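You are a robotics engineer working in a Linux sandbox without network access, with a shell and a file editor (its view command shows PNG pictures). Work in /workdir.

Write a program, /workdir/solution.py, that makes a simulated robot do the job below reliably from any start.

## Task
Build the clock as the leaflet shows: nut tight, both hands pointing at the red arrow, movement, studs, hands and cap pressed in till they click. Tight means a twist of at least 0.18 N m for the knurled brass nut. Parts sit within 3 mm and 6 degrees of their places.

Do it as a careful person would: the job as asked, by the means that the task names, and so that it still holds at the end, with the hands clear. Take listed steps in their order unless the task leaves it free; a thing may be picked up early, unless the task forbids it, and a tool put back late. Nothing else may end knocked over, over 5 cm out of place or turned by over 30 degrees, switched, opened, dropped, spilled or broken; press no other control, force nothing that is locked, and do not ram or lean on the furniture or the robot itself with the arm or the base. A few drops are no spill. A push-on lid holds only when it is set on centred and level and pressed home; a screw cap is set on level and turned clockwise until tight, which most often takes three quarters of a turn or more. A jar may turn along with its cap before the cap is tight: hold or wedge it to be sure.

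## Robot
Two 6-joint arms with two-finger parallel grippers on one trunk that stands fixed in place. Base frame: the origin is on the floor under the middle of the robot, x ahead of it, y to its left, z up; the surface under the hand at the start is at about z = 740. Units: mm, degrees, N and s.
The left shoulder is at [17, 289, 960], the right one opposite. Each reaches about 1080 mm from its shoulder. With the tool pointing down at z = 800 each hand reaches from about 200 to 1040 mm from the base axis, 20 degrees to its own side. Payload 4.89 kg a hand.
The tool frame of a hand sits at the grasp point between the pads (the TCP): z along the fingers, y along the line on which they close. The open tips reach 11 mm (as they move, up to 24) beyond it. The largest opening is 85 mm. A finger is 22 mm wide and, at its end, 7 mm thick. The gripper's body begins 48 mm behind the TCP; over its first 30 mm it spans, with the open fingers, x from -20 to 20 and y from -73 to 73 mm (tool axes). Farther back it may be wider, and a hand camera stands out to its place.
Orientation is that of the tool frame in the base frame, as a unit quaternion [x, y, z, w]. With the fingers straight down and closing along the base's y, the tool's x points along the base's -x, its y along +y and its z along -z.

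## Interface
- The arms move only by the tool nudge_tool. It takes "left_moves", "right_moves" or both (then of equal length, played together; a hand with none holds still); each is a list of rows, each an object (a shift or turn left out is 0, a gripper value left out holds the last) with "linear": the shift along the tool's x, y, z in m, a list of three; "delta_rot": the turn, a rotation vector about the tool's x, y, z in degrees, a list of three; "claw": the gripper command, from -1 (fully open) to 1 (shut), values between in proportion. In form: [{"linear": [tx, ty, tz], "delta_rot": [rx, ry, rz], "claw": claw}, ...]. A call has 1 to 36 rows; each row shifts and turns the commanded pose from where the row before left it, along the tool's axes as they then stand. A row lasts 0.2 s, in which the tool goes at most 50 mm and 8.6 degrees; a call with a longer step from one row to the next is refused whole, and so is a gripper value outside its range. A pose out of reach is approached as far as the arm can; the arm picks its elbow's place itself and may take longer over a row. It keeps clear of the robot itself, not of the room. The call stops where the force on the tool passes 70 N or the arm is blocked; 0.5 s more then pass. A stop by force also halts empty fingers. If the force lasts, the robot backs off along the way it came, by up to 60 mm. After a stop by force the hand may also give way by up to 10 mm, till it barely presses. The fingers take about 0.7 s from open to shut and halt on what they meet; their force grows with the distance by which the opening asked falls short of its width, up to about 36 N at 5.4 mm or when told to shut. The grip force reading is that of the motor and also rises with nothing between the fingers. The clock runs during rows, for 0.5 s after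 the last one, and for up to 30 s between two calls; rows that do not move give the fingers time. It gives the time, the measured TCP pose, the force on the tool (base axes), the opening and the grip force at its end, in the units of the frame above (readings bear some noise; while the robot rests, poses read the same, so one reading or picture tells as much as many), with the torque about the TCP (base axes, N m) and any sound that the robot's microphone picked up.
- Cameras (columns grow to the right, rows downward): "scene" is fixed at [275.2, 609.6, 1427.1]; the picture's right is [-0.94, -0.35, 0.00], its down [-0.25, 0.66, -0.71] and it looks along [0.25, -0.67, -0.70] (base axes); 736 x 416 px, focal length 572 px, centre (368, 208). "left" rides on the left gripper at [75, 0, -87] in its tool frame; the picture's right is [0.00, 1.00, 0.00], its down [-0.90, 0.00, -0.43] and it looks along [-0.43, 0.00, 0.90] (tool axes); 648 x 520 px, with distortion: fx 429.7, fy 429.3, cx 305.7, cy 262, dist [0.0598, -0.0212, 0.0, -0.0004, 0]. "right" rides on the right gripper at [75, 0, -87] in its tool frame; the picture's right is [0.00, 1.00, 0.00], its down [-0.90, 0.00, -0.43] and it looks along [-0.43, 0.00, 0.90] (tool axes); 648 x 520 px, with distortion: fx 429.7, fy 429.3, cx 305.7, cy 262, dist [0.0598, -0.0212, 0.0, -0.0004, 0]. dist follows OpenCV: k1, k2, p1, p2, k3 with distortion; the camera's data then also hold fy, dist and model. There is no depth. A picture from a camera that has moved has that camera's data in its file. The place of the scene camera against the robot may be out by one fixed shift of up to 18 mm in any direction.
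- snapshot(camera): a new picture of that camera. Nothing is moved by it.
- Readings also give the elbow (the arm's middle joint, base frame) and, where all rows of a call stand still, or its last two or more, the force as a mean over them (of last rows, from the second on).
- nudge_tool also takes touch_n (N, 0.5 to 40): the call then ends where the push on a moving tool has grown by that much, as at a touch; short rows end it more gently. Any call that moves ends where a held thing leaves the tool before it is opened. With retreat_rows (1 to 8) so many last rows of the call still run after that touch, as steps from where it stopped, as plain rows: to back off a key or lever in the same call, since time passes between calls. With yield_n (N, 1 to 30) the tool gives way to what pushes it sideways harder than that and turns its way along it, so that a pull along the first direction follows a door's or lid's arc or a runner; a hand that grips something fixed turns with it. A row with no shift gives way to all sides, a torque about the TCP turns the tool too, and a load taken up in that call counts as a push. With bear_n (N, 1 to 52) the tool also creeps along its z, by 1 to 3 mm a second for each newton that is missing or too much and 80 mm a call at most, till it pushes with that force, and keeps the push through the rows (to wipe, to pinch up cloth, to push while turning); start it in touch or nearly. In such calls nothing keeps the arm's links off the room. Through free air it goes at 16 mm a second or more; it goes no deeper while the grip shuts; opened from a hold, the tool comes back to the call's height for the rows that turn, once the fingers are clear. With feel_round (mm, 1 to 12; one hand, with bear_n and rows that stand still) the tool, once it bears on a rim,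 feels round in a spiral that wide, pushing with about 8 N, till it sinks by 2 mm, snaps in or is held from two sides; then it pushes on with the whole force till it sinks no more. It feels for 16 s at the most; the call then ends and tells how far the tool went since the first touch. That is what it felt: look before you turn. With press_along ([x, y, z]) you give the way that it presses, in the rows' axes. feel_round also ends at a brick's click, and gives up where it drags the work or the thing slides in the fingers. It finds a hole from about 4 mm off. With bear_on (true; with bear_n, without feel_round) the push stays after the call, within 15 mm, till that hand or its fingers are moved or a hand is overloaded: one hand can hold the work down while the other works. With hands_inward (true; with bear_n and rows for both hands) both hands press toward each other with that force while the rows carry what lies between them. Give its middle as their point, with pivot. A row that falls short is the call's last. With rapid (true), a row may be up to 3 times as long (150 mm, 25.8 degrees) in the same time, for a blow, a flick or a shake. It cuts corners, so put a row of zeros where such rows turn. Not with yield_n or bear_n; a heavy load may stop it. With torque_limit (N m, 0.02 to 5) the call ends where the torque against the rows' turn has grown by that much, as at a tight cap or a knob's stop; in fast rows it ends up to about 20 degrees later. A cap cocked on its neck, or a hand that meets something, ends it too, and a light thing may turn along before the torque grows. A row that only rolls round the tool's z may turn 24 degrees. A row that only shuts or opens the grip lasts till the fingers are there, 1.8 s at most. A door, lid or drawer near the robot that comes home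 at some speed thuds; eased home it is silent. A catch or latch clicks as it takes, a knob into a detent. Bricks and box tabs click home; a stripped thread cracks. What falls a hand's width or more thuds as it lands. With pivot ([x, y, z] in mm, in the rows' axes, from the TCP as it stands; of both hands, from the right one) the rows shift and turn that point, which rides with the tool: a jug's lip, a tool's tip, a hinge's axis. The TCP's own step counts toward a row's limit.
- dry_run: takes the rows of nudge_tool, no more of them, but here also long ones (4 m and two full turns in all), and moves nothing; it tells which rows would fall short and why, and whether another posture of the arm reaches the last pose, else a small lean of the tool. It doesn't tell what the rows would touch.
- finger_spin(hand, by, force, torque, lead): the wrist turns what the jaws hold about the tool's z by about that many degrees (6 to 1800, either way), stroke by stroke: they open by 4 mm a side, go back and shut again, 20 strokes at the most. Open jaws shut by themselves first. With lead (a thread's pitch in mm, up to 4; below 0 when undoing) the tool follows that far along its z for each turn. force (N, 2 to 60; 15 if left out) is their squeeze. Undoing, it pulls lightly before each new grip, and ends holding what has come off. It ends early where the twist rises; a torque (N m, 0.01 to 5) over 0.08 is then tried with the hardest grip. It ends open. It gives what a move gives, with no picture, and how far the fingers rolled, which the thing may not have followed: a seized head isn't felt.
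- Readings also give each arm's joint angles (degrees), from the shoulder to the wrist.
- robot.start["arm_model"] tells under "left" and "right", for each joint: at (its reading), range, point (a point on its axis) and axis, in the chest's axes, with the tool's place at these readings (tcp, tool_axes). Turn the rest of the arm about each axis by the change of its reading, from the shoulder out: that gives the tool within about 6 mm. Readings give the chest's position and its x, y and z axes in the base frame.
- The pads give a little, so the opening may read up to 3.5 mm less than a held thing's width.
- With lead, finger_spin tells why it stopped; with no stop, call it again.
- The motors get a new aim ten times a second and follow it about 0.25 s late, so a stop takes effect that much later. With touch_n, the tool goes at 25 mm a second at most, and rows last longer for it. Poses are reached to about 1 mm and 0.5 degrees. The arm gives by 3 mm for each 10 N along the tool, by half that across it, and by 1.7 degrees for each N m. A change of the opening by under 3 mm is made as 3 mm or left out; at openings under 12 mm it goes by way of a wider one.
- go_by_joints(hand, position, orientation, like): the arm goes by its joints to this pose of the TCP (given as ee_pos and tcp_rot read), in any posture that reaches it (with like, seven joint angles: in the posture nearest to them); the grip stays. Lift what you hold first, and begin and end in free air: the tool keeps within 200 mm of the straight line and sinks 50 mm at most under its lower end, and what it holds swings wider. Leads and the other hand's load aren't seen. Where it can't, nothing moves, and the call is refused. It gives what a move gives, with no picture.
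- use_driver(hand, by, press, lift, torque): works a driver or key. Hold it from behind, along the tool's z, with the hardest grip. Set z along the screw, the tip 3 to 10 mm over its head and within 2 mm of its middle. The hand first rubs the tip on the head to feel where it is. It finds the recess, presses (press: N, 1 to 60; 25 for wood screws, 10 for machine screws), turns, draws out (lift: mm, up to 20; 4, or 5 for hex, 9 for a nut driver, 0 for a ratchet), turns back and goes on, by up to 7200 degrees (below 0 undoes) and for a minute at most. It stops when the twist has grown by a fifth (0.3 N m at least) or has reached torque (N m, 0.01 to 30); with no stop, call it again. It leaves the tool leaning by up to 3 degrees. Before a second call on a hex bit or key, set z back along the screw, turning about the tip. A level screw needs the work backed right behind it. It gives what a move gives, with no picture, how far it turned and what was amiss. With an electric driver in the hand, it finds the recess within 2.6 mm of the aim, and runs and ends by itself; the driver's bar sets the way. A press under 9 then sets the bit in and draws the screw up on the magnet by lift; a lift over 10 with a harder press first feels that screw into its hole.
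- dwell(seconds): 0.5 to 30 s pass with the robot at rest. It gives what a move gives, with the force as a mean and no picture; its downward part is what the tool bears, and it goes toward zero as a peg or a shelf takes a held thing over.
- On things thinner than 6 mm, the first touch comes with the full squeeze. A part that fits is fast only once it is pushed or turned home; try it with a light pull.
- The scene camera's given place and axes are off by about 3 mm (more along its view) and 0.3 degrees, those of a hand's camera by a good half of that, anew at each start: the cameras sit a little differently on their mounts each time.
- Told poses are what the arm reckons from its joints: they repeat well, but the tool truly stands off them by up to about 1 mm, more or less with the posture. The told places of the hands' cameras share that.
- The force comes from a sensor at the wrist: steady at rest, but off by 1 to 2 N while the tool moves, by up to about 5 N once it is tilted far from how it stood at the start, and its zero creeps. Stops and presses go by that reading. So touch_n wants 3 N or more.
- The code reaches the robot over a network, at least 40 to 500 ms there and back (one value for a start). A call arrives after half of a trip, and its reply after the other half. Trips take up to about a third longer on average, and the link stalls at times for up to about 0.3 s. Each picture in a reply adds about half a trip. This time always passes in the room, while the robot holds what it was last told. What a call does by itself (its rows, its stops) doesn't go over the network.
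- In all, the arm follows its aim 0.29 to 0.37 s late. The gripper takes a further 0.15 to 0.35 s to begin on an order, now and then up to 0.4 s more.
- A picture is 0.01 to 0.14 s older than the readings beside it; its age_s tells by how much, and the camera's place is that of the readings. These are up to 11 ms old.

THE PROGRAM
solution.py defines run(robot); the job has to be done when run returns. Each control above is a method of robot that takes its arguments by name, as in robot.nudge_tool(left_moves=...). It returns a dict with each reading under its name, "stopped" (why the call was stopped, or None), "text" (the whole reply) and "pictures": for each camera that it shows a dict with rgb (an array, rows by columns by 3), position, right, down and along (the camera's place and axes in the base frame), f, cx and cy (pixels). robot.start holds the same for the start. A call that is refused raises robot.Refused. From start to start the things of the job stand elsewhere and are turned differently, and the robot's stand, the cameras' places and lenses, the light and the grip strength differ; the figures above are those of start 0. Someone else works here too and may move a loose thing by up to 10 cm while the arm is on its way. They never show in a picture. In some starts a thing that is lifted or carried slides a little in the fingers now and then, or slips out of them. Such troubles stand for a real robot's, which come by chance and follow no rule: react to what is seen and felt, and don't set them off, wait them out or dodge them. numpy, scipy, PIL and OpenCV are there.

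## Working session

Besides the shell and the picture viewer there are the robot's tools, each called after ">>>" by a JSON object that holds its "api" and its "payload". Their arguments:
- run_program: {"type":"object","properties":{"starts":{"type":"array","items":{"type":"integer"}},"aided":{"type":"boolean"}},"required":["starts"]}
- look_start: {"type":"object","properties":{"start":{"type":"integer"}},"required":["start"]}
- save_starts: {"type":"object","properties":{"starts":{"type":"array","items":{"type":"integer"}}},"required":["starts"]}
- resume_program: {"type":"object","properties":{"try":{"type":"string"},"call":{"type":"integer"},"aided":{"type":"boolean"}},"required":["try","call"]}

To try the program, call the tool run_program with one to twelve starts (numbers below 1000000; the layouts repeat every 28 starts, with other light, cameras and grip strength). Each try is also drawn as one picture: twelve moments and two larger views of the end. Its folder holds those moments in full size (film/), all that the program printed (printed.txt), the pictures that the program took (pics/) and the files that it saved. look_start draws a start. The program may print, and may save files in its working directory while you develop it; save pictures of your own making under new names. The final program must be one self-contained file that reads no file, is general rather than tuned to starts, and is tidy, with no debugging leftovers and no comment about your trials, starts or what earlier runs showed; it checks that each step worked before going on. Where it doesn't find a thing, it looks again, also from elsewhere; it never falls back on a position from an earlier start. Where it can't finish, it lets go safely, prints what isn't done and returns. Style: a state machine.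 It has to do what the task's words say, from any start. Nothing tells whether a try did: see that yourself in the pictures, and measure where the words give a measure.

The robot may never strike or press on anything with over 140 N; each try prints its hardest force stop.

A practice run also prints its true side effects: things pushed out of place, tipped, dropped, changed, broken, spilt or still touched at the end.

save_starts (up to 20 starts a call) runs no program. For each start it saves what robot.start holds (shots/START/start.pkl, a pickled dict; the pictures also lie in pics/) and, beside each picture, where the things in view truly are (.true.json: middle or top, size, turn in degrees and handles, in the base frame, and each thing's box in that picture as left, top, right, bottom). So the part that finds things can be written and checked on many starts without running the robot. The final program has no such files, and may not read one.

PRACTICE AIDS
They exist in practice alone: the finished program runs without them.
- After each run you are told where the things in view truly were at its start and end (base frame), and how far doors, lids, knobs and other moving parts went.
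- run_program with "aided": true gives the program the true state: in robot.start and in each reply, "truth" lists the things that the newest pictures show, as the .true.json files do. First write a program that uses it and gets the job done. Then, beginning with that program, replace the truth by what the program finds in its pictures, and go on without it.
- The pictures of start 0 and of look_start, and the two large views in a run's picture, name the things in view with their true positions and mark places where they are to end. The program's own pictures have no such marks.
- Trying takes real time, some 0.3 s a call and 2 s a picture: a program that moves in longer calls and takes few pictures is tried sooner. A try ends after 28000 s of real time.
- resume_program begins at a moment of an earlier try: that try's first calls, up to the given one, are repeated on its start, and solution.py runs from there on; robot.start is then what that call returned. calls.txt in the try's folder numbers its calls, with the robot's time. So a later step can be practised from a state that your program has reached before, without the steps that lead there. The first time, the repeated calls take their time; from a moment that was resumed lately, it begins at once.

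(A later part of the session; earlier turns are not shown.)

```bash
cd /workdir; ls; cat build.sh; wc -l src/*; cat src/a_geometry.py src/b_vision.py
```

```text
__pycache__
aa.py
base.py
build.sh
cam.py
ck.py
cl.py
cov.py
cov2.py
dev.py
dv.py
dy.py
e1.py
ed.py
endv.py
exp
fix0left.pkl
ih.py
kin.py
lg.py
miny.py
mont.py
nf.sh
nt.sh
om.py
park.py
pics
plan.py
pu.py
rp.py
rp2.py
runs
short.py
shots
show.py
slid.py
solution.py
src
src_035
src_037
src_038
st.py
start0
sv.py
t.py
t2.py
tab.py
tq.sh
tr.sh
tru.py
tw.py
v
wall.py
#!/bin/bash
# build.sh [extra files]: dev build (RES="run call" replays a log first); build.sh final: without the harness
cd /workdir
if [ "$1" = final ]; then cat src/[a-y]*.py > solution.py; else cat src/[a-y]*.py "$@" src/z_dev.py > solution.py; fi
if [ -n "$RES" ]; then set -- $RES; sed -i "s/^_RESUME = None/_RESUME = ('$1', $2)/" solution.py; fi
python3 -m py_compile solution.py
   336 src/a_geometry.py
   342 src/b_vision.py
   136 src/c_dial.py
   291 src/d_bench.py
   256 src/e_motion.py
   294 src/f_plans.py
   473 src/g_job.py
    57 src/z_dev.py
  2185 total
"""Builds the resin clock in the order of its leaflet.

Lengths are in mm and angles in degrees, in the base frame unless said otherwise.
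A pose is a 4 x 4 matrix. A part's z axis points up when it sits in the clock,
and its x axis then points at the dial's red arrow.
"""
import itertools
from collections import namedtuple
from dataclasses import dataclass
from enum import Enum, auto
from functools import cached_property, lru_cache

import cv2
import numpy as np
from scipy.optimize import least_squares
from scipy.spatial import ConvexHull
from scipy.spatial.transform import Rotation

X, Y, Z = np.eye(3)
TABLE = 740.0
HANDS = ("left", "right")
SIDE = {"left": 1.0, "right": -1.0}
OTHER = {"left": "right", "right": "left"}


# ---------------------------------------------------------------- geometry

def unit(v):
    return np.asarray(v, float) / np.linalg.norm(v)


def turn(axis, degrees):
    return cv2.Rodrigues(np.asarray(axis, float) * np.radians(degrees))[0]


def turn_vector(matrix):
    return Rotation.from_matrix(matrix).as_rotvec(degrees=True)


def angle_between(a, b):
    return float(np.degrees(np.arccos(np.clip(unit(a) @ unit(b), -1, 1))))


def wrapped(degrees):
    return (degrees + 180.0) % 360.0 - 180.0


def heading(degrees):
    return np.array([np.cos(np.radians(degrees)), np.sin(np.radians(degrees)), 0.0])


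def bearing(v):
    return float(np.degrees(np.arctan2(v[1], v[0])))


def frame(z, x):
    """The axes with this z, and with x as near to the given one as can be."""
    z = unit(z)
    x = unit(x - z * (z @ x))
    return np.column_stack([x, np.cross(z, x), z])


def pose(position=(0, 0, 0), axes=None):
    out = np.eye(4)
    out[:3, 3] = position
    if axes is not None:
        out[:3, :3] = axes
    return out


def shifted(at, by):
    return pose(at[:3, 3] + by, at[:3, :3])


def carry(at, points):
    return np.asarray(points, float) @ at[:3, :3].T + at[:3, 3]


def inverse(at):
    return pose(-at[:3, :3].T @ at[:3, 3], at[:3, :3].T)


def level_distance(a, b):
    return float(np.hypot(a[0] - b[0], a[1] - b[1]))


def laid_on(own, seen, weights):
    """The pose on the table that brings its own points nearest to the places where they are seen."""
    own, seen = (np.array([complex(*point[:2]) for point in points]) for points in (own, seen))
    own_middle, seen_middle = np.average(own, weights=weights), np.average(seen, weights=weights)
    angle = np.angle(np.sum(weights * (seen - seen_middle) * np.conj(own - own_middle)))
    origin = seen_middle - own_middle * np.exp(1j * angle)
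    return pose((origin.real, origin.imag, TABLE), turn(Z, np.degrees(angle)))


def lathe(*profile, sides=32):
    """Corner points of a convex turned piece with this (radius, z) profile."""
    a = np.linspace(0, 2 * np.pi, sides, endpoint=False)
    return np.vstack([np.column_stack([r * np.cos(a), r * np.sin(a), np.full(sides, z)])
                      for r, z in profile])


def prism(outline, *levels):
    return np.array([(x, y, z) for z in levels for x, y in outline], float)


def block(xs, ys, zs):
    return np.array(list(itertools.product(xs, ys, zs)), float)


def face_planes(points):
    equations = ConvexHull(points).equations
    return equations[np.unique(equations.round(2), axis=0, return_index=True)[1]]


class Solid:
    """A convex body that may stand in the way of the fingers or of a camera."""

    def __init__(self, points):
        self.points = points
        self.low, self.high = points.min(0), points.max(0)

    @cached_property
    def faces(self):
        return face_planes(self.points)

    @cached_property
    def column(self):
        """The faces of the body together with all the room under it."""
        return face_planes(np.vstack([self.points, self.points * (1, 1, 0)]))

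    def clearance(self, points, enough):
        """How far the nearest point stays from the body and the room under it, up to enough."""
        near = (points < self.high + enough).all(1) & (points[:, :2] > self.low[:2] - enough).all(1)
        if not near.any():
            return enough
        return min(enough, float((points[near] @ self.column[:, :3].T + self.column[:, 3]).max(1).min()))

    def crossed(self, eye, ends):
        """Which of the lines from the eye to the ends pass through the body."""
        at_eye = self.faces[:, :3] @ eye + self.faces[:, 3]
        rates = (ends - eye) @ self.faces[:, :3].T
        shares = -at_eye / np.where(rates == 0, 1e-9, rates)
        return np.where(rates < 0, shares, 0).max(1) < np.where(rates >= 0, shares, 1).min(1).clip(max=1)


def clearance(points, solids, enough):
    return min([enough, points[:, 2].min() - TABLE] + [solid.clearance(points, enough) for solid in solids])


# ---------------------------------------------------------------- the kit

DIAL_RADIUS, DIAL_HEIGHT = 95.0, 16.0
HOLE_RING, HOLE_CHAMFER = 77.0, 1.2
HEAD, PIN = 12.0, 8.0
BUSH_TOP, SPINDLE_TOP = 39.0, 59.0
WASHER_BORE = 10.4
CASE_OUTLINE = [(18, -6), (18, 6), (6, 18), (-14, 18), (-18, 14), (-18, -14), (-14, -18), (6, -18)]


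@dataclass(frozen=True, eq=False)
class Kind:
    """One sort of part. Its levels are taken along its own z axis."""
    name: str
    colour: str
    pieces: tuple           # convex, the main one first
    width: float            # of the round piece that it is set in by
    tips: tuple             # levels on it that the finger tips may reach, the best first
    seat: float             # its level over the dial's foot in the finished clock
    straddle: float         # the opening at which the finger tips bear on its top
    handle: float = None    # the level up to which a hand covers it that passes it on
    pin: float = 0.0
    clicks: bool = True
    keyed: bool = False

    @cached_property
    def points(self):
        return np.vstack(self.pieces)

    @cached_property
    def top(self):
        return float(self.pieces[0][:, 2].max())

    @cached_property
    def middle(self):
        return self.top / 2

    @cached_property
    def radius(self):
        return float(np.hypot(*self.pieces[0][:, :2].T).max())

    @cached_property
    def size(self):
        return float(np.linalg.norm(self.points - Z * self.middle, axis=1).max())


def stud(name, colour, width, pin):
    r, p = width / 2, pin / 2
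    pieces = (lathe((r - 0.3, 0), (r, 0.4), (r, HEAD - 1.5), (r - 1.2, HEAD), sides=24),
              lathe((p, 0), (p, 0.8 - PIN), (p - 0.7, -PIN), sides=16))
    return Kind(name, colour, pieces, width, (2.5,), DIAL_HEIGHT, 0.0, handle=-1.5, pin=pin)


def clock_hand(name, width, blade, length, seat, straddle):
    tip = [(length - blade / 2 + blade / 2 * np.cos(a), blade / 2 * np.sin(a))
           for a in np.linspace(-np.pi / 2, np.pi / 2, 9)]
    pieces = (lathe((width / 2, 0), (width / 2, 7), sides=24),
              prism([(0, blade / 2), (0, -blade / 2)] + tip, 2, 4.8))
    return Kind(name, "dark", pieces, width, (1.5,), seat, straddle, keyed=True)


MOVEMENT = Kind("movement", "works",
                (prism(CASE_OUTLINE, 0.2, 16), lathe((4.4, 16), (4.4, 32), sides=16),
                 lathe((2.1, 39.5), (2.1, 52), sides=12)),
                9.0, (19.0,), 7.0, 14.0, handle=14.0, keyed=True)
COVER = Kind("cover", "yellow", (lathe((28.5, 0), (28.5, 9.2), (27.7, 10), sides=48),),
             57.0, (2.5,), 17.0, 24.0, clicks=False)
WASHER = Kind("washer", "steel", (lathe((12, 0), (12, 3)),), 24.0, (-3.0, 0.7), 27.0, 14.0, clicks=False)
NUT = Kind("nut", "brass", (lathe((14, 0), (14, 8)),), 28.0, (1.5,), 30.0, 16.0, clicks=False)
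TEAL = stud("teal stud", "teal", 21.0, 8.6)
ORANGE = stud("orange stud", "orange", 15.6, 6.3)
HOUR = clock_hand("hour hand", 17.0, 10.0, 45.5, 38.5, 10.0)
MINUTE = clock_hand("minute hand", 14.2, 8.0, 66.0, 46.5, 7.0)
CAP = Kind("cap", "red", (lathe((7.8, 0), (7.8, 11.5), (6.6, 13), sides=24),),
           15.6, (2.0,), 53.5, 0.0, handle=5.0)
KINDS = (COVER, MOVEMENT, TEAL, ORANGE, CAP, NUT, HOUR, MINUTE, WASHER)


@dataclass(eq=False)
class Part:
    kind: Kind
    pose: np.ndarray
    misfit: float = 0.0
    examined: bool = False      # seen from close by

    @property
    def middle(self):
        return carry(self.pose, Z * self.kind.middle)

    @property
    def axis(self):
        return self.pose[:3, 2]

    @property
    def tilt(self):
        return angle_between(self.axis, Z)

    @property
    def points(self):
        return carry(self.pose, self.kind.points)

    @property
    def pieces(self):
        return [carry(self.pose, piece) for piece in self.kind.pieces]

    @cached_property
    def solids(self):
        return [Solid(piece) for piece in self.pieces]


def hole_places(dial):
    """The twelve stud holes at the dial's top, clockwise from the arrow."""
    return carry(dial, [HOLE_RING * heading(-30 * k) + DIAL_HEIGHT * Z for k in range(12)])


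def hole_kind(k):
    return TEAL if k % 3 == 0 else ORANGE


class Step(namedtuple("Step", "kind hole", defaults=(None,))):
    """One part of the leaflet: on the spindle, or in a stud hole."""

    def seat(self, dial):
        place = 0 * Z if self.hole is None else HOLE_RING * heading(-30 * self.hole)
        return dial @ pose(place + self.kind.seat * Z)

    @property
    def entry(self):
        """How far over its seat the part may first touch something."""
        if self.hole is not None:
            return PIN
        return DIAL_HEIGHT - MOVEMENT.seat if self.kind is MOVEMENT else SPINDLE_TOP - self.kind.seat

    def __str__(self):
        return self.kind.name + ("" if self.hole is None else f" at {self.hole or 12} o'clock")


LEAFLET = ([Step(kind) for kind in (MOVEMENT, COVER, WASHER, NUT)]
           + [Step(kind, k) for kind in (TEAL, ORANGE) for k in range(12) if hole_kind(k) is kind]
           + [Step(kind) for kind in (HOUR, MINUTE, CAP)])


# ---------------------------------------------------------------- the gripper

CAMERA_PLACE, CAMERA_AXIS = np.array([75.0, 0.0, -87.0]), unit([-0.43, 0.0, 0.9])
FINGER_HALF_WIDTH = 11.0
FULL_GAP = 85.0


def tip_reach(gap):
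    """How far the finger tips stand beyond the TCP at this opening."""
    return float(np.sqrt(57.15 ** 2 - (gap / 2 - 6) ** 2) - 32.85)


def finger_pieces(gap):
    """Convex pieces that cover the fingers, in tool axes; each has its far face's corners first."""
    tip, g = tip_reach(gap), gap / 2

    def face(half_width, inner, outer, z):
        return block((-half_width, half_width), (inner, outer), (z,))

    pad = np.vstack([face(11, g, g + 7.2, tip), face(11, g, g + 7.2, tip - 38)])
    back = np.vstack([face(8, g + 5, g + 14.5, tip - 4), face(14, g + 1, g + 20, tip - 36)])
    links = np.vstack([face(14, g + 1, g + 42, tip - 36), face(20, min(g, 8), 80, -52)])
    return [piece * (1, sign, 1) for sign in (1, -1) for piece in (pad, back, links)]


def skin(corners, counts):
    """A net of points on the faces of a piece with eight corners."""
    shares = np.array(list(itertools.product(*(np.linspace(0, 1, n) for n in counts))))
    shares = shares[((shares == 0) | (shares == 1)).any(1)]
    weights = [np.prod(np.where(corner, shares, 1 - shares), axis=1) for corner in block(*[(0, 1)] * 3)]
    return np.transpose(weights) @ corners


@lru_cache(maxsize=None)
def gripper_points(gap):
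    """Points on the fingers, the gripper's body and its camera, in tool axes."""
    fingers = [skin(piece, counts) for piece, counts in zip(finger_pieces(gap), [(7, 7, 2), (7, 5, 3), (3, 3, 6)] * 2)]
    camera = skin(block((-25, 25), (-28, 28), (-25, 22)) + CAMERA_PLACE, (4, 4, 3))
    return np.vstack(fingers + [camera, lathe((42, -75), (45, -120), (50, -180), sides=12)])


def tool_axes(yaw, lean=0.0):
    """Fingers down, the camera behind them as seen along the yaw, the tips leaning ahead."""
    return turn(Z, yaw) @ turn(Y, -lean) @ np.diag([-1.0, 1.0, -1.0])


# ---------------------------------------------------------------- pictures

def log_colours(rgb):
    """Redness, yellowness and lightness of each pixel; the first two don't change in shade."""
    r, g, b = np.moveaxis(np.log(rgb + 4.0), -1, 0)
    return np.stack([r - g, g - b, g])


def least(*terms):
    return np.minimum.reduce(terms)


def darkness(red, yellow, light):
    return least(-0.42 - light - red, -0.45 - 0.35 * (light + red) - 2.2 * yellow,
                 0.25 - np.abs(red + 0.15), yellow + 0.65)


def blackness(red, yellow, light):
    return np.maximum(darkness(red, yellow, light), least(-0.95 - light, 0.3 - red))


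# Each rule is positive on its colour; the arguments are taken against the table's wood.
COLOURS = {
    "teal": lambda red, yellow, light: -0.40 - red,
    "orange": lambda red, yellow, light: least(red - 0.25, yellow + 0.07, 0.22 + 0.55 * red - yellow),
    "red": lambda red, yellow, light: least(red - 0.42, 0.02 - yellow + 0.08 * red),
    "yellow": lambda red, yellow, light: least(yellow - 0.15, 0.05 + 0.6 * yellow - red),
    "brass": lambda red, yellow, light: least(yellow - 0.22, 0.6 * yellow - 0.05 - red),
    "steel": lambda red, yellow, light: least(-0.10 - yellow - 0.5 * red, red + 0.35, 0.015 - red),
    "pale": lambda red, yellow, light: least(-0.15 - yellow, red + 0.35, light + 0.55),
    "wood": lambda red, yellow, light: least(0.1 - np.abs(red), 0.13 - np.abs(yellow), light + 0.45),
    "hole": lambda red, yellow, light: -0.8 - light,
    "dark": darkness,
    "case": blackness,
    "works": lambda red, yellow, light: np.maximum(blackness(red, yellow, light),
                                                   least(yellow - 0.2, 0.9 * yellow - red)),
}


def fill_holes(mask, largest):
    for contour in cv2.findContours(mask, cv2.RETR_LIST, cv2.CHAIN_APPROX_SIMPLE)[0]:
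        if 0 < cv2.contourArea(contour, True) < largest:
            cv2.drawContours(mask, [contour], -1, 1, -1)
    return mask


class View:
    """One picture of a hand's camera, freed of distortion, with the place it was taken from."""

    def __init__(self, picture, hand, tool, gap, wood=None):
        self.hand, self.tool, self.gap = hand, tool, gap
< truncated lines 460-495 >
...ixel_size(self, point):
        return max(float((point - self.position) @ self.axes[:, 2]), 1.0) / self.lens[0, 0]

    def sample(self, image, points):
        u, v = np.moveaxis(np.rint(self.project(points)).astype(int), -1, 0)
        return image[np.clip(v, 0, image.shape[0] - 1), np.clip(u, 0, image.shape[1] - 1)]

    def sees(self, points):
        return self.sample(self.clear, points)

    def paint(self, pieces, margin):
        """The pixels that these convex pieces cover, and so many more round them."""
        canvas = np.zeros(self.rgb.shape[:2], np.uint8)
        for piece in pieces:
            hull = cv2.convexHull(np.clip(self.project(piece), -4000, 4000).astype(np.float32))
            cv2.fillConvexPoly(canvas, np.rint(hull * 16).astype(np.int32), 1, shift=4)
        return cv2.dilate(canvas, np.ones((2 * margin + 1,) * 2, np.uint8))

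    def score(self, colour):
        if colour not in self.last_score:
            against_wood = log_colours(self.rgb) - self.wood[:, None, None]
            if colour == "orange":
                against_wood[0] += 0.12 * (self.rgb[..., 0] > 250)      # overexposed, so redder than it shows
            self.last_score = {colour: COLOURS[colour](*against_wood).astype(np.float32)}
        return self.last_score[colour]

    def mask(self, colour):
        return ((self.score(colour) > 0) & self.clear).astype(np.uint8)

    def flatten(self, image, corner, size, step):
        """The image as it lies on the level of corner, with columns along x and rows along y."""
        to_pixels = self.matrix @ np.column_stack([X * step, Y * step, corner - self.position])
        return cv2.warpPerspective(image, to_pixels, size, flags=cv2.INTER_LINEAR | cv2.WARP_INVERSE_MAP)

    def blobs(self, colour, z):
        """Place on level z and area of each patch of this colour."""
        mask = cv2.morphologyEx(self.mask(colour), cv2.MORPH_OPEN, np.ones((3, 3), np.uint8))
        for contour in cv2.findContours(mask, cv2.RETR_CCOMP, cv2.CHAIN_APPROX_NONE)[0]:
            m = cv2.moments(contour)
            if m["m00"] > 12 and cv2.contourArea(contour, True) < 0:
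                place = self.on_level((m["m10"] / m["m00"], m["m01"] / m["m00"]), z)
                yield place, (m["m00"] + 0.5 * len(contour)) * self.pixel_size(place) ** 2

    def washers(self, centre, reach):
        """Places of washers on the level of centre, the clearest first. They mirror all, so only their rims tell."""
        step = max(0.4, 0.8 * self.pixel_size(centre))
        corner, size, half = centre - reach * (X + Y), (int(2 * reach / step),) * 2, int(14 / step)
        along_y, along_x = np.gradient(self.flatten(np.log(self.rgb + 4.0), corner, size, step), step, axis=(0, 1))
        edges = ((along_x + 1j * along_y) ** 2).sum(2)
        edges /= np.abs(edges) + 0.03 ** 2
        rows, columns = np.mgrid[-half:half + 1, -half:half + 1] * step
        rims = []
        for radius in (WASHER.radius, WASHER_BORE / 2):
            ring = np.exp(-((np.hypot(rows, columns) - radius) / 0.7) ** 2)
            ring = ring / ring.sum() * np.exp(2j * np.arctan2(rows, columns))
            rims.append(cv2.filter2D(edges.real, -1, ring.real) + cv2.filter2D(edges.imag, -1, ring.imag))
        match = (rims[0] + rims[1]) * (least(*rims) > 0.35)
        peaks = np.argwhere((match > 0) & (match >= cv2.dilate(match, np.ones((half, half)))))
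        face = np.array([radius * heading(a) for radius in (7.0, 10.3) for a in range(0, 360, 20)])
        places = [corner + step * np.r_[column, row, 0] for row, column in sorted(peaks, key=lambda at: -match[tuple(at)])]
        return [place for place in places if (self.sample(self.score("steel"), place + face) > 0).mean() > 0.8]

    def spots(self, kind):
        """The pixels at the middles of whole patches that have the colour, girth and length of this kind."""
        centre = self.on_level(self.lens[:2, 2], TABLE + 12)
        step = self.pixel_size(centre)
        if kind is WASHER:
            yield from (self.project(place) for place in self.washers(centre, 380 * step) if self.sees(place))
        colour = "case" if kind is MOVEMENT else kind.colour
        mask = fill_holes(cv2.medianBlur(self.mask(colour), 3), 400 / step ** 2)
        if kind.keyed:
            mask = cv2.morphologyEx(mask, cv2.MORPH_OPEN, np.ones((2 * int(1.6 / step) + 1,) * 2, np.uint8))
        depth = cv2.GaussianBlur(cv2.distanceTransform(mask, cv2.DIST_L2, 5), (0, 0), 1.5 / step)
        narrowest = kind.radius * (0.25 if kind is MOVEMENT else 0.45)
        peaks = depth >= cv2.dilate(depth, np.ones((2 * int(narrowest / step) + 3,) * 2, np.uint8))
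        length = np.ptp(kind.points, axis=0).max()
        shortest, longest = (0.85, 1.16) if kind in (HOUR, MINUTE) else (0.6, 2.6 if kind.pin else 1.6)
        cut_off = cv2.dilate(1 - self.clear.astype(np.uint8), np.ones((5, 5), np.uint8)) > 0
        count, labels, boxes, _ = cv2.connectedComponentsWithStats(mask)
        for label in range(1, count):
            x, y, w, h, area = boxes[label]
            patch = labels[y:y + h, x:x + w] == label
            hollow = np.median(self.score(colour)[y:y + h, x:x + w][patch]) < 0.02
            if area * step ** 2 < narrowest ** 2 or hollow or cut_off[y:y + h, x:x + w][patch].any():
                continue
            hull = cv2.convexHull(cv2.findNonZero(patch.astype(np.uint8)))[:, 0] + (x, y)
            rim = np.float32([self.on_level(pixel, TABLE + 12)[:2] for pixel in hull])
            inner = depth[y:y + h, x:x + w] * patch
            girth = inner.max() * self.pixel_size(self.on_level((x + w / 2, y + h / 2), TABLE + 12))
            if narrowest < girth < 1.35 * kind.radius and shortest < 2 * cv2.minEnclosingCircle(rim)[1] / length < longest:
                tops = peaks[y:y + h, x:x + w] & (inner >= (0.75 if kind.pin else 1.0) * inner.max())
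                yield from cv2.connectedComponentsWithStats(tops.astype(np.uint8))[3][1:] + (x, y)


def coverage(views, colour, corner, size, step):
    """For a grid on the level of corner: how many views show the colour there, and how many see it."""
    return (sum(view.flatten(view.mask(colour).astype(np.float32), corner, size, step) for view in views),
            sum(view.flatten(view.clear.astype(np.float32), corner, size, step) for view in views))


# ---------------------------------------------------------------- fitting outlines

class EdgeMap:
    """Signed distance in mm to the edge of a colour, in the piece of a view round a point.

    The edge can't be seen behind the solids, nor next to the alike pieces, which have its colour.
    """

    def __init__(self, view, kind, point, solids=(), alike=(), blur=0.0):
        reach = kind.size + 14
        self.view, self.step = view, view.pixel_size(point)
        self.blur = max(blur, 0.3 + 0.5 * self.step)
        bundle = point + np.vstack([0 * Z, reach * np.eye(3), -reach * np.eye(3)])
        self.solids = [solid for solid in solids if solid.crossed(view.position, bundle).any()
                       or solid.clearance(point[None], 2 * reach) < 2 * reach]
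        self.merged = view.paint(alike, 3) > 0
        half = int(min(reach / self.step * 1.3, 330)) + 6
        self.zoom = 3 if half < 60 else 2
        self.corner = np.rint(view.project(point)) - half
        window = np.array([[1 / self.zoom, 0, self.corner[0]], [0, 1 / self.zoom, self.corner[1]]])
        rims = view.washers(point + kind.middle * Z, reach) if kind is WASHER else []
        score = view.paint([rims[0] - kind.top * Z + kind.points], 0) - 0.6 if rims else view.score(kind.colour)
        score, clear = (cv2.warpAffine(np.float32(image), window, (2 * half * self.zoom,) * 2, borderValue=-1,
                                       flags=cv2.INTER_LINEAR | cv2.WARP_INVERSE_MAP) for image in (score, view.clear))
        mask = cv2.medianBlur((score > 0).astype(np.uint8), 5)
        mask |= fill_holes(mask & (clear > 0.5), 150 / (self.step / self.zoom) ** 2)
        outside = cv2.distanceTransform(1 - mask, cv2.DIST_L2, 5)
        inside = cv2.distanceTransform(mask, cv2.DIST_L2, 5)
        signed = np.clip(np.where(mask > 0, 0.5 - inside, outside - 0.5), -500, 500)
        self.field = cv2.GaussianBlur((signed * self.step / self.zoom).astype(np.float32), (0, 0), 1.0)

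    def hidden(self, points):
        eye = self.view.position
        just_before = points + (eye - points) * 2.0 / np.linalg.norm(eye - points, axis=1, keepdims=True)
        return np.any([self.view.sample(self.merged, points)]
                      + [solid.crossed(eye, just_before) for solid in self.solids], axis=0)

    def distance(self, points):
        at = ((self.view.project(points) - self.corner) * self.zoom).astype(np.float32)
        return cv2.remap(self.field, at[..., 0], at[..., 1], cv2.INTER_LINEAR,
                         borderMode=cv2.BORDER_REPLICATE).astype(float)


def outline(view, pieces, spacing):
    """Points of the pieces that lie on their joint outline in the view."""
    hulls, rims = [], []
    for piece in pieces:
        pixels = view.project(piece)
        order = cv2.convexHull(pixels.astype(np.float32), returnPoints=False).ravel()
        ring = np.append(order, order[0])
        edges = np.diff(pixels[ring], axis=0)
        lengths = np.hypot(*edges.T) + 1e-9
        run = np.append(0, np.cumsum(lengths))
        marks = np.linspace(0, run[-1], max(8, int(run[-1] / spacing)), endpoint=False)
        rims.append(np.column_stack([np.interp(marks, run, piece[ring, i]) for i in range(3)]))
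        normals = np.column_stack([edges[:, 1], -edges[:, 0]]) / lengths[:, None]
        hulls.append((normals, (normals * pixels[order]).sum(1)))
    kept = []
    for i, rim in enumerate(rims):
        pixels, free = view.project(rim), np.ones(len(rim), bool)
        for j, (normals, offsets) in enumerate(hulls):
            if j != i:
                free &= (pixels @ normals.T - offsets).max(1) > 0.5
        kept.append(rim[free])
    return np.vstack(kept)


def moved_by(at, pivot, change):
    """The pose shifted by change[:3] and turned about the pivot by change[3:]."""
    spin = turn(change[3:], 1.0)
    return pose(pivot + change[:3] + spin @ (at[:3, 3] - pivot), spin @ at[:3, :3])


def freedoms(shifts=(), turns=()):
    """Rows of six numbers: the shifts and turns by which a part is likely to be out."""
    return np.array([np.r_[s, 0, 0, 0] for s in shifts] + [np.r_[0, 0, 0, t] for t in turns])


def fit_outline(part, maps, freedom, rounds=10):
    """Moves the part till its outline lies on the edges in the maps, which blur may have swollen a little.

    The result's misfit runs from 0 (all of the outline found) to 1 (none of it).
    """
    kind, pivot = part.kind, part.middle
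    probes = 0.3 / (np.linalg.norm(freedom[:, :3], axis=1) + np.linalg.norm(freedom[:, 3:], axis=1) * kind.size / 57)
    amounts, swell = np.zeros(len(freedom)), 0.0
    for i in range(rounds + 1):
        at = moved_by(part.pose, pivot, amounts @ freedom)
        pieces = Part(kind, at).pieces
        nearby = [np.eye(4)] + [moved_by(part.pose, pivot, amounts @ freedom + row * probe) @ inverse(at)
                                for row, probe in zip(freedom, probes) if i < rounds]
        found, widths, in_view = [], [], 0
        for edges in maps:
            points = outline(edges.view, pieces, max(1.5, kind.size / 24 / edges.step))
            points = points[edges.view.sees(points)]
            in_view += len(points)
            points = points[~edges.hidden(points)]
            if len(points):
                found.append(edges.distance(np.stack([carry(near, points) for near in nearby])))
                widths.append(np.full(len(points), edges.blur))
        if sum(map(len, widths)) < 10:
            return Part(kind, at, 1.0)
        found, widths = np.hstack(found), np.concatenate(widths)
        errors = found[0] + swell * widths
        if i == rounds:
            loose = 2 * widths if rounds else 6 * widths
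            missed = np.sum(errors ** 2 / (errors ** 2 + loose ** 2)) + 0.4 * (in_view - len(errors))
            return Part(kind, at, float(missed / in_view + 0.05 * swell ** 2))
        slopes = np.column_stack([(found[1:] - found[0]).T / probes, widths])
        soft = widths * max(1.0, 6.0 * 0.7 ** i)
        weights = 1 / (1 + (errors / soft) ** 2) / (3 * widths) ** 2
        stiffness = np.append(np.ones(len(amounts)), 4.0)
        system = slopes.T @ (slopes * weights[:, None]) + np.diag(stiffness)
        change = np.linalg.solve(system, slopes.T @ (errors * weights) + stiffness * np.append(amounts, swell))
        amounts, swell = amounts - change[:-1], float(np.clip(swell - change[-1], -1, 1))


def leaning_fit(part, maps):
    """The fitted part itself, unless it suits two views clearly better when it leans on something."""
    if part.misfit < 0.2 or len(maps) < 2:
        return part
    leans = [0 * Z] + [30 * part.pose[:3, :3] @ way for way in (X, -X, Y, -Y) if not part.kind.pin]
    guesses = [Part(part.kind, moved_by(part.pose, part.middle, np.r_[0, 0, 0, lean])) for lean in leans]
    fit = min((fit_outline(guess, maps, freedoms(4 * np.eye(3), 12 * np.eye(3))) for guess in guesses),
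              key=lambda fit: fit.misfit)
    return fit if fit.misfit < part.misfit - 0.1 and fit.points[:, 2].min() > TABLE - 2 else part


def resting_axes(kind):
    """The ways in which a part of this kind may rest, each as a list of axes that differ by their turn."""
    def tipped(tilt, step, rolls=(0,)):
        return [turn(Z, a) @ turn(Y, tilt) @ turn(Z, roll) for a in range(0, 360, step) for roll in rolls]

    if kind is MOVEMENT:
        return [tipped(0, 15)] + [tipped(tilt, 20, (roll,)) for tilt in (90, 114) for roll in (0, 90, 180, 270, 45, -45)]
    if kind.keyed:
        return [tipped(0, 10)]
    if kind.pin:
        return [tipped(0, 360), tipped(180, 360), tipped(92, 30), tipped(58, 30)]
    return [tipped(0, 360)] + ([tipped(90, 30)] if kind is CAP else [])


def resting_fits(kind, view, pixel, level, maps):
    """Fits to the maps for a part that shows at the pixel, in each way that it may rest on the level."""
    slide = [8 * X, 8 * Y, (1.0 if len(maps) > 1 else 0.2) * Z]
    on_foot = [(ways, -((kind.points - Z * kind.middle) @ ways[0][2]).min()) for ways in resting_axes(kind)]
    hanging = [([np.eye(3)], kind.middle)] if kind.pin and level > TABLE + PIN else []
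    for ways, depth in on_foot + hanging:
        middle = view.on_level(pixel, level + depth)
        guesses = [Part(kind, pose(middle - axes[:, 2] * kind.middle, axes)) for axes in ways]
        guesses.sort(key=lambda guess: fit_outline(guess, maps, freedoms(slide), 0).misfit)
        for guess in guesses[:1 + len(ways) // 8]:
            fit = fit_outline(guess, maps, freedoms(slide, [25 * Z] if len(ways) > 1 else []), 8)
            yield Part(kind, shifted(fit.pose, max(0.0, middle[2] - fit.middle[2]) * Z), fit.misfit)
```

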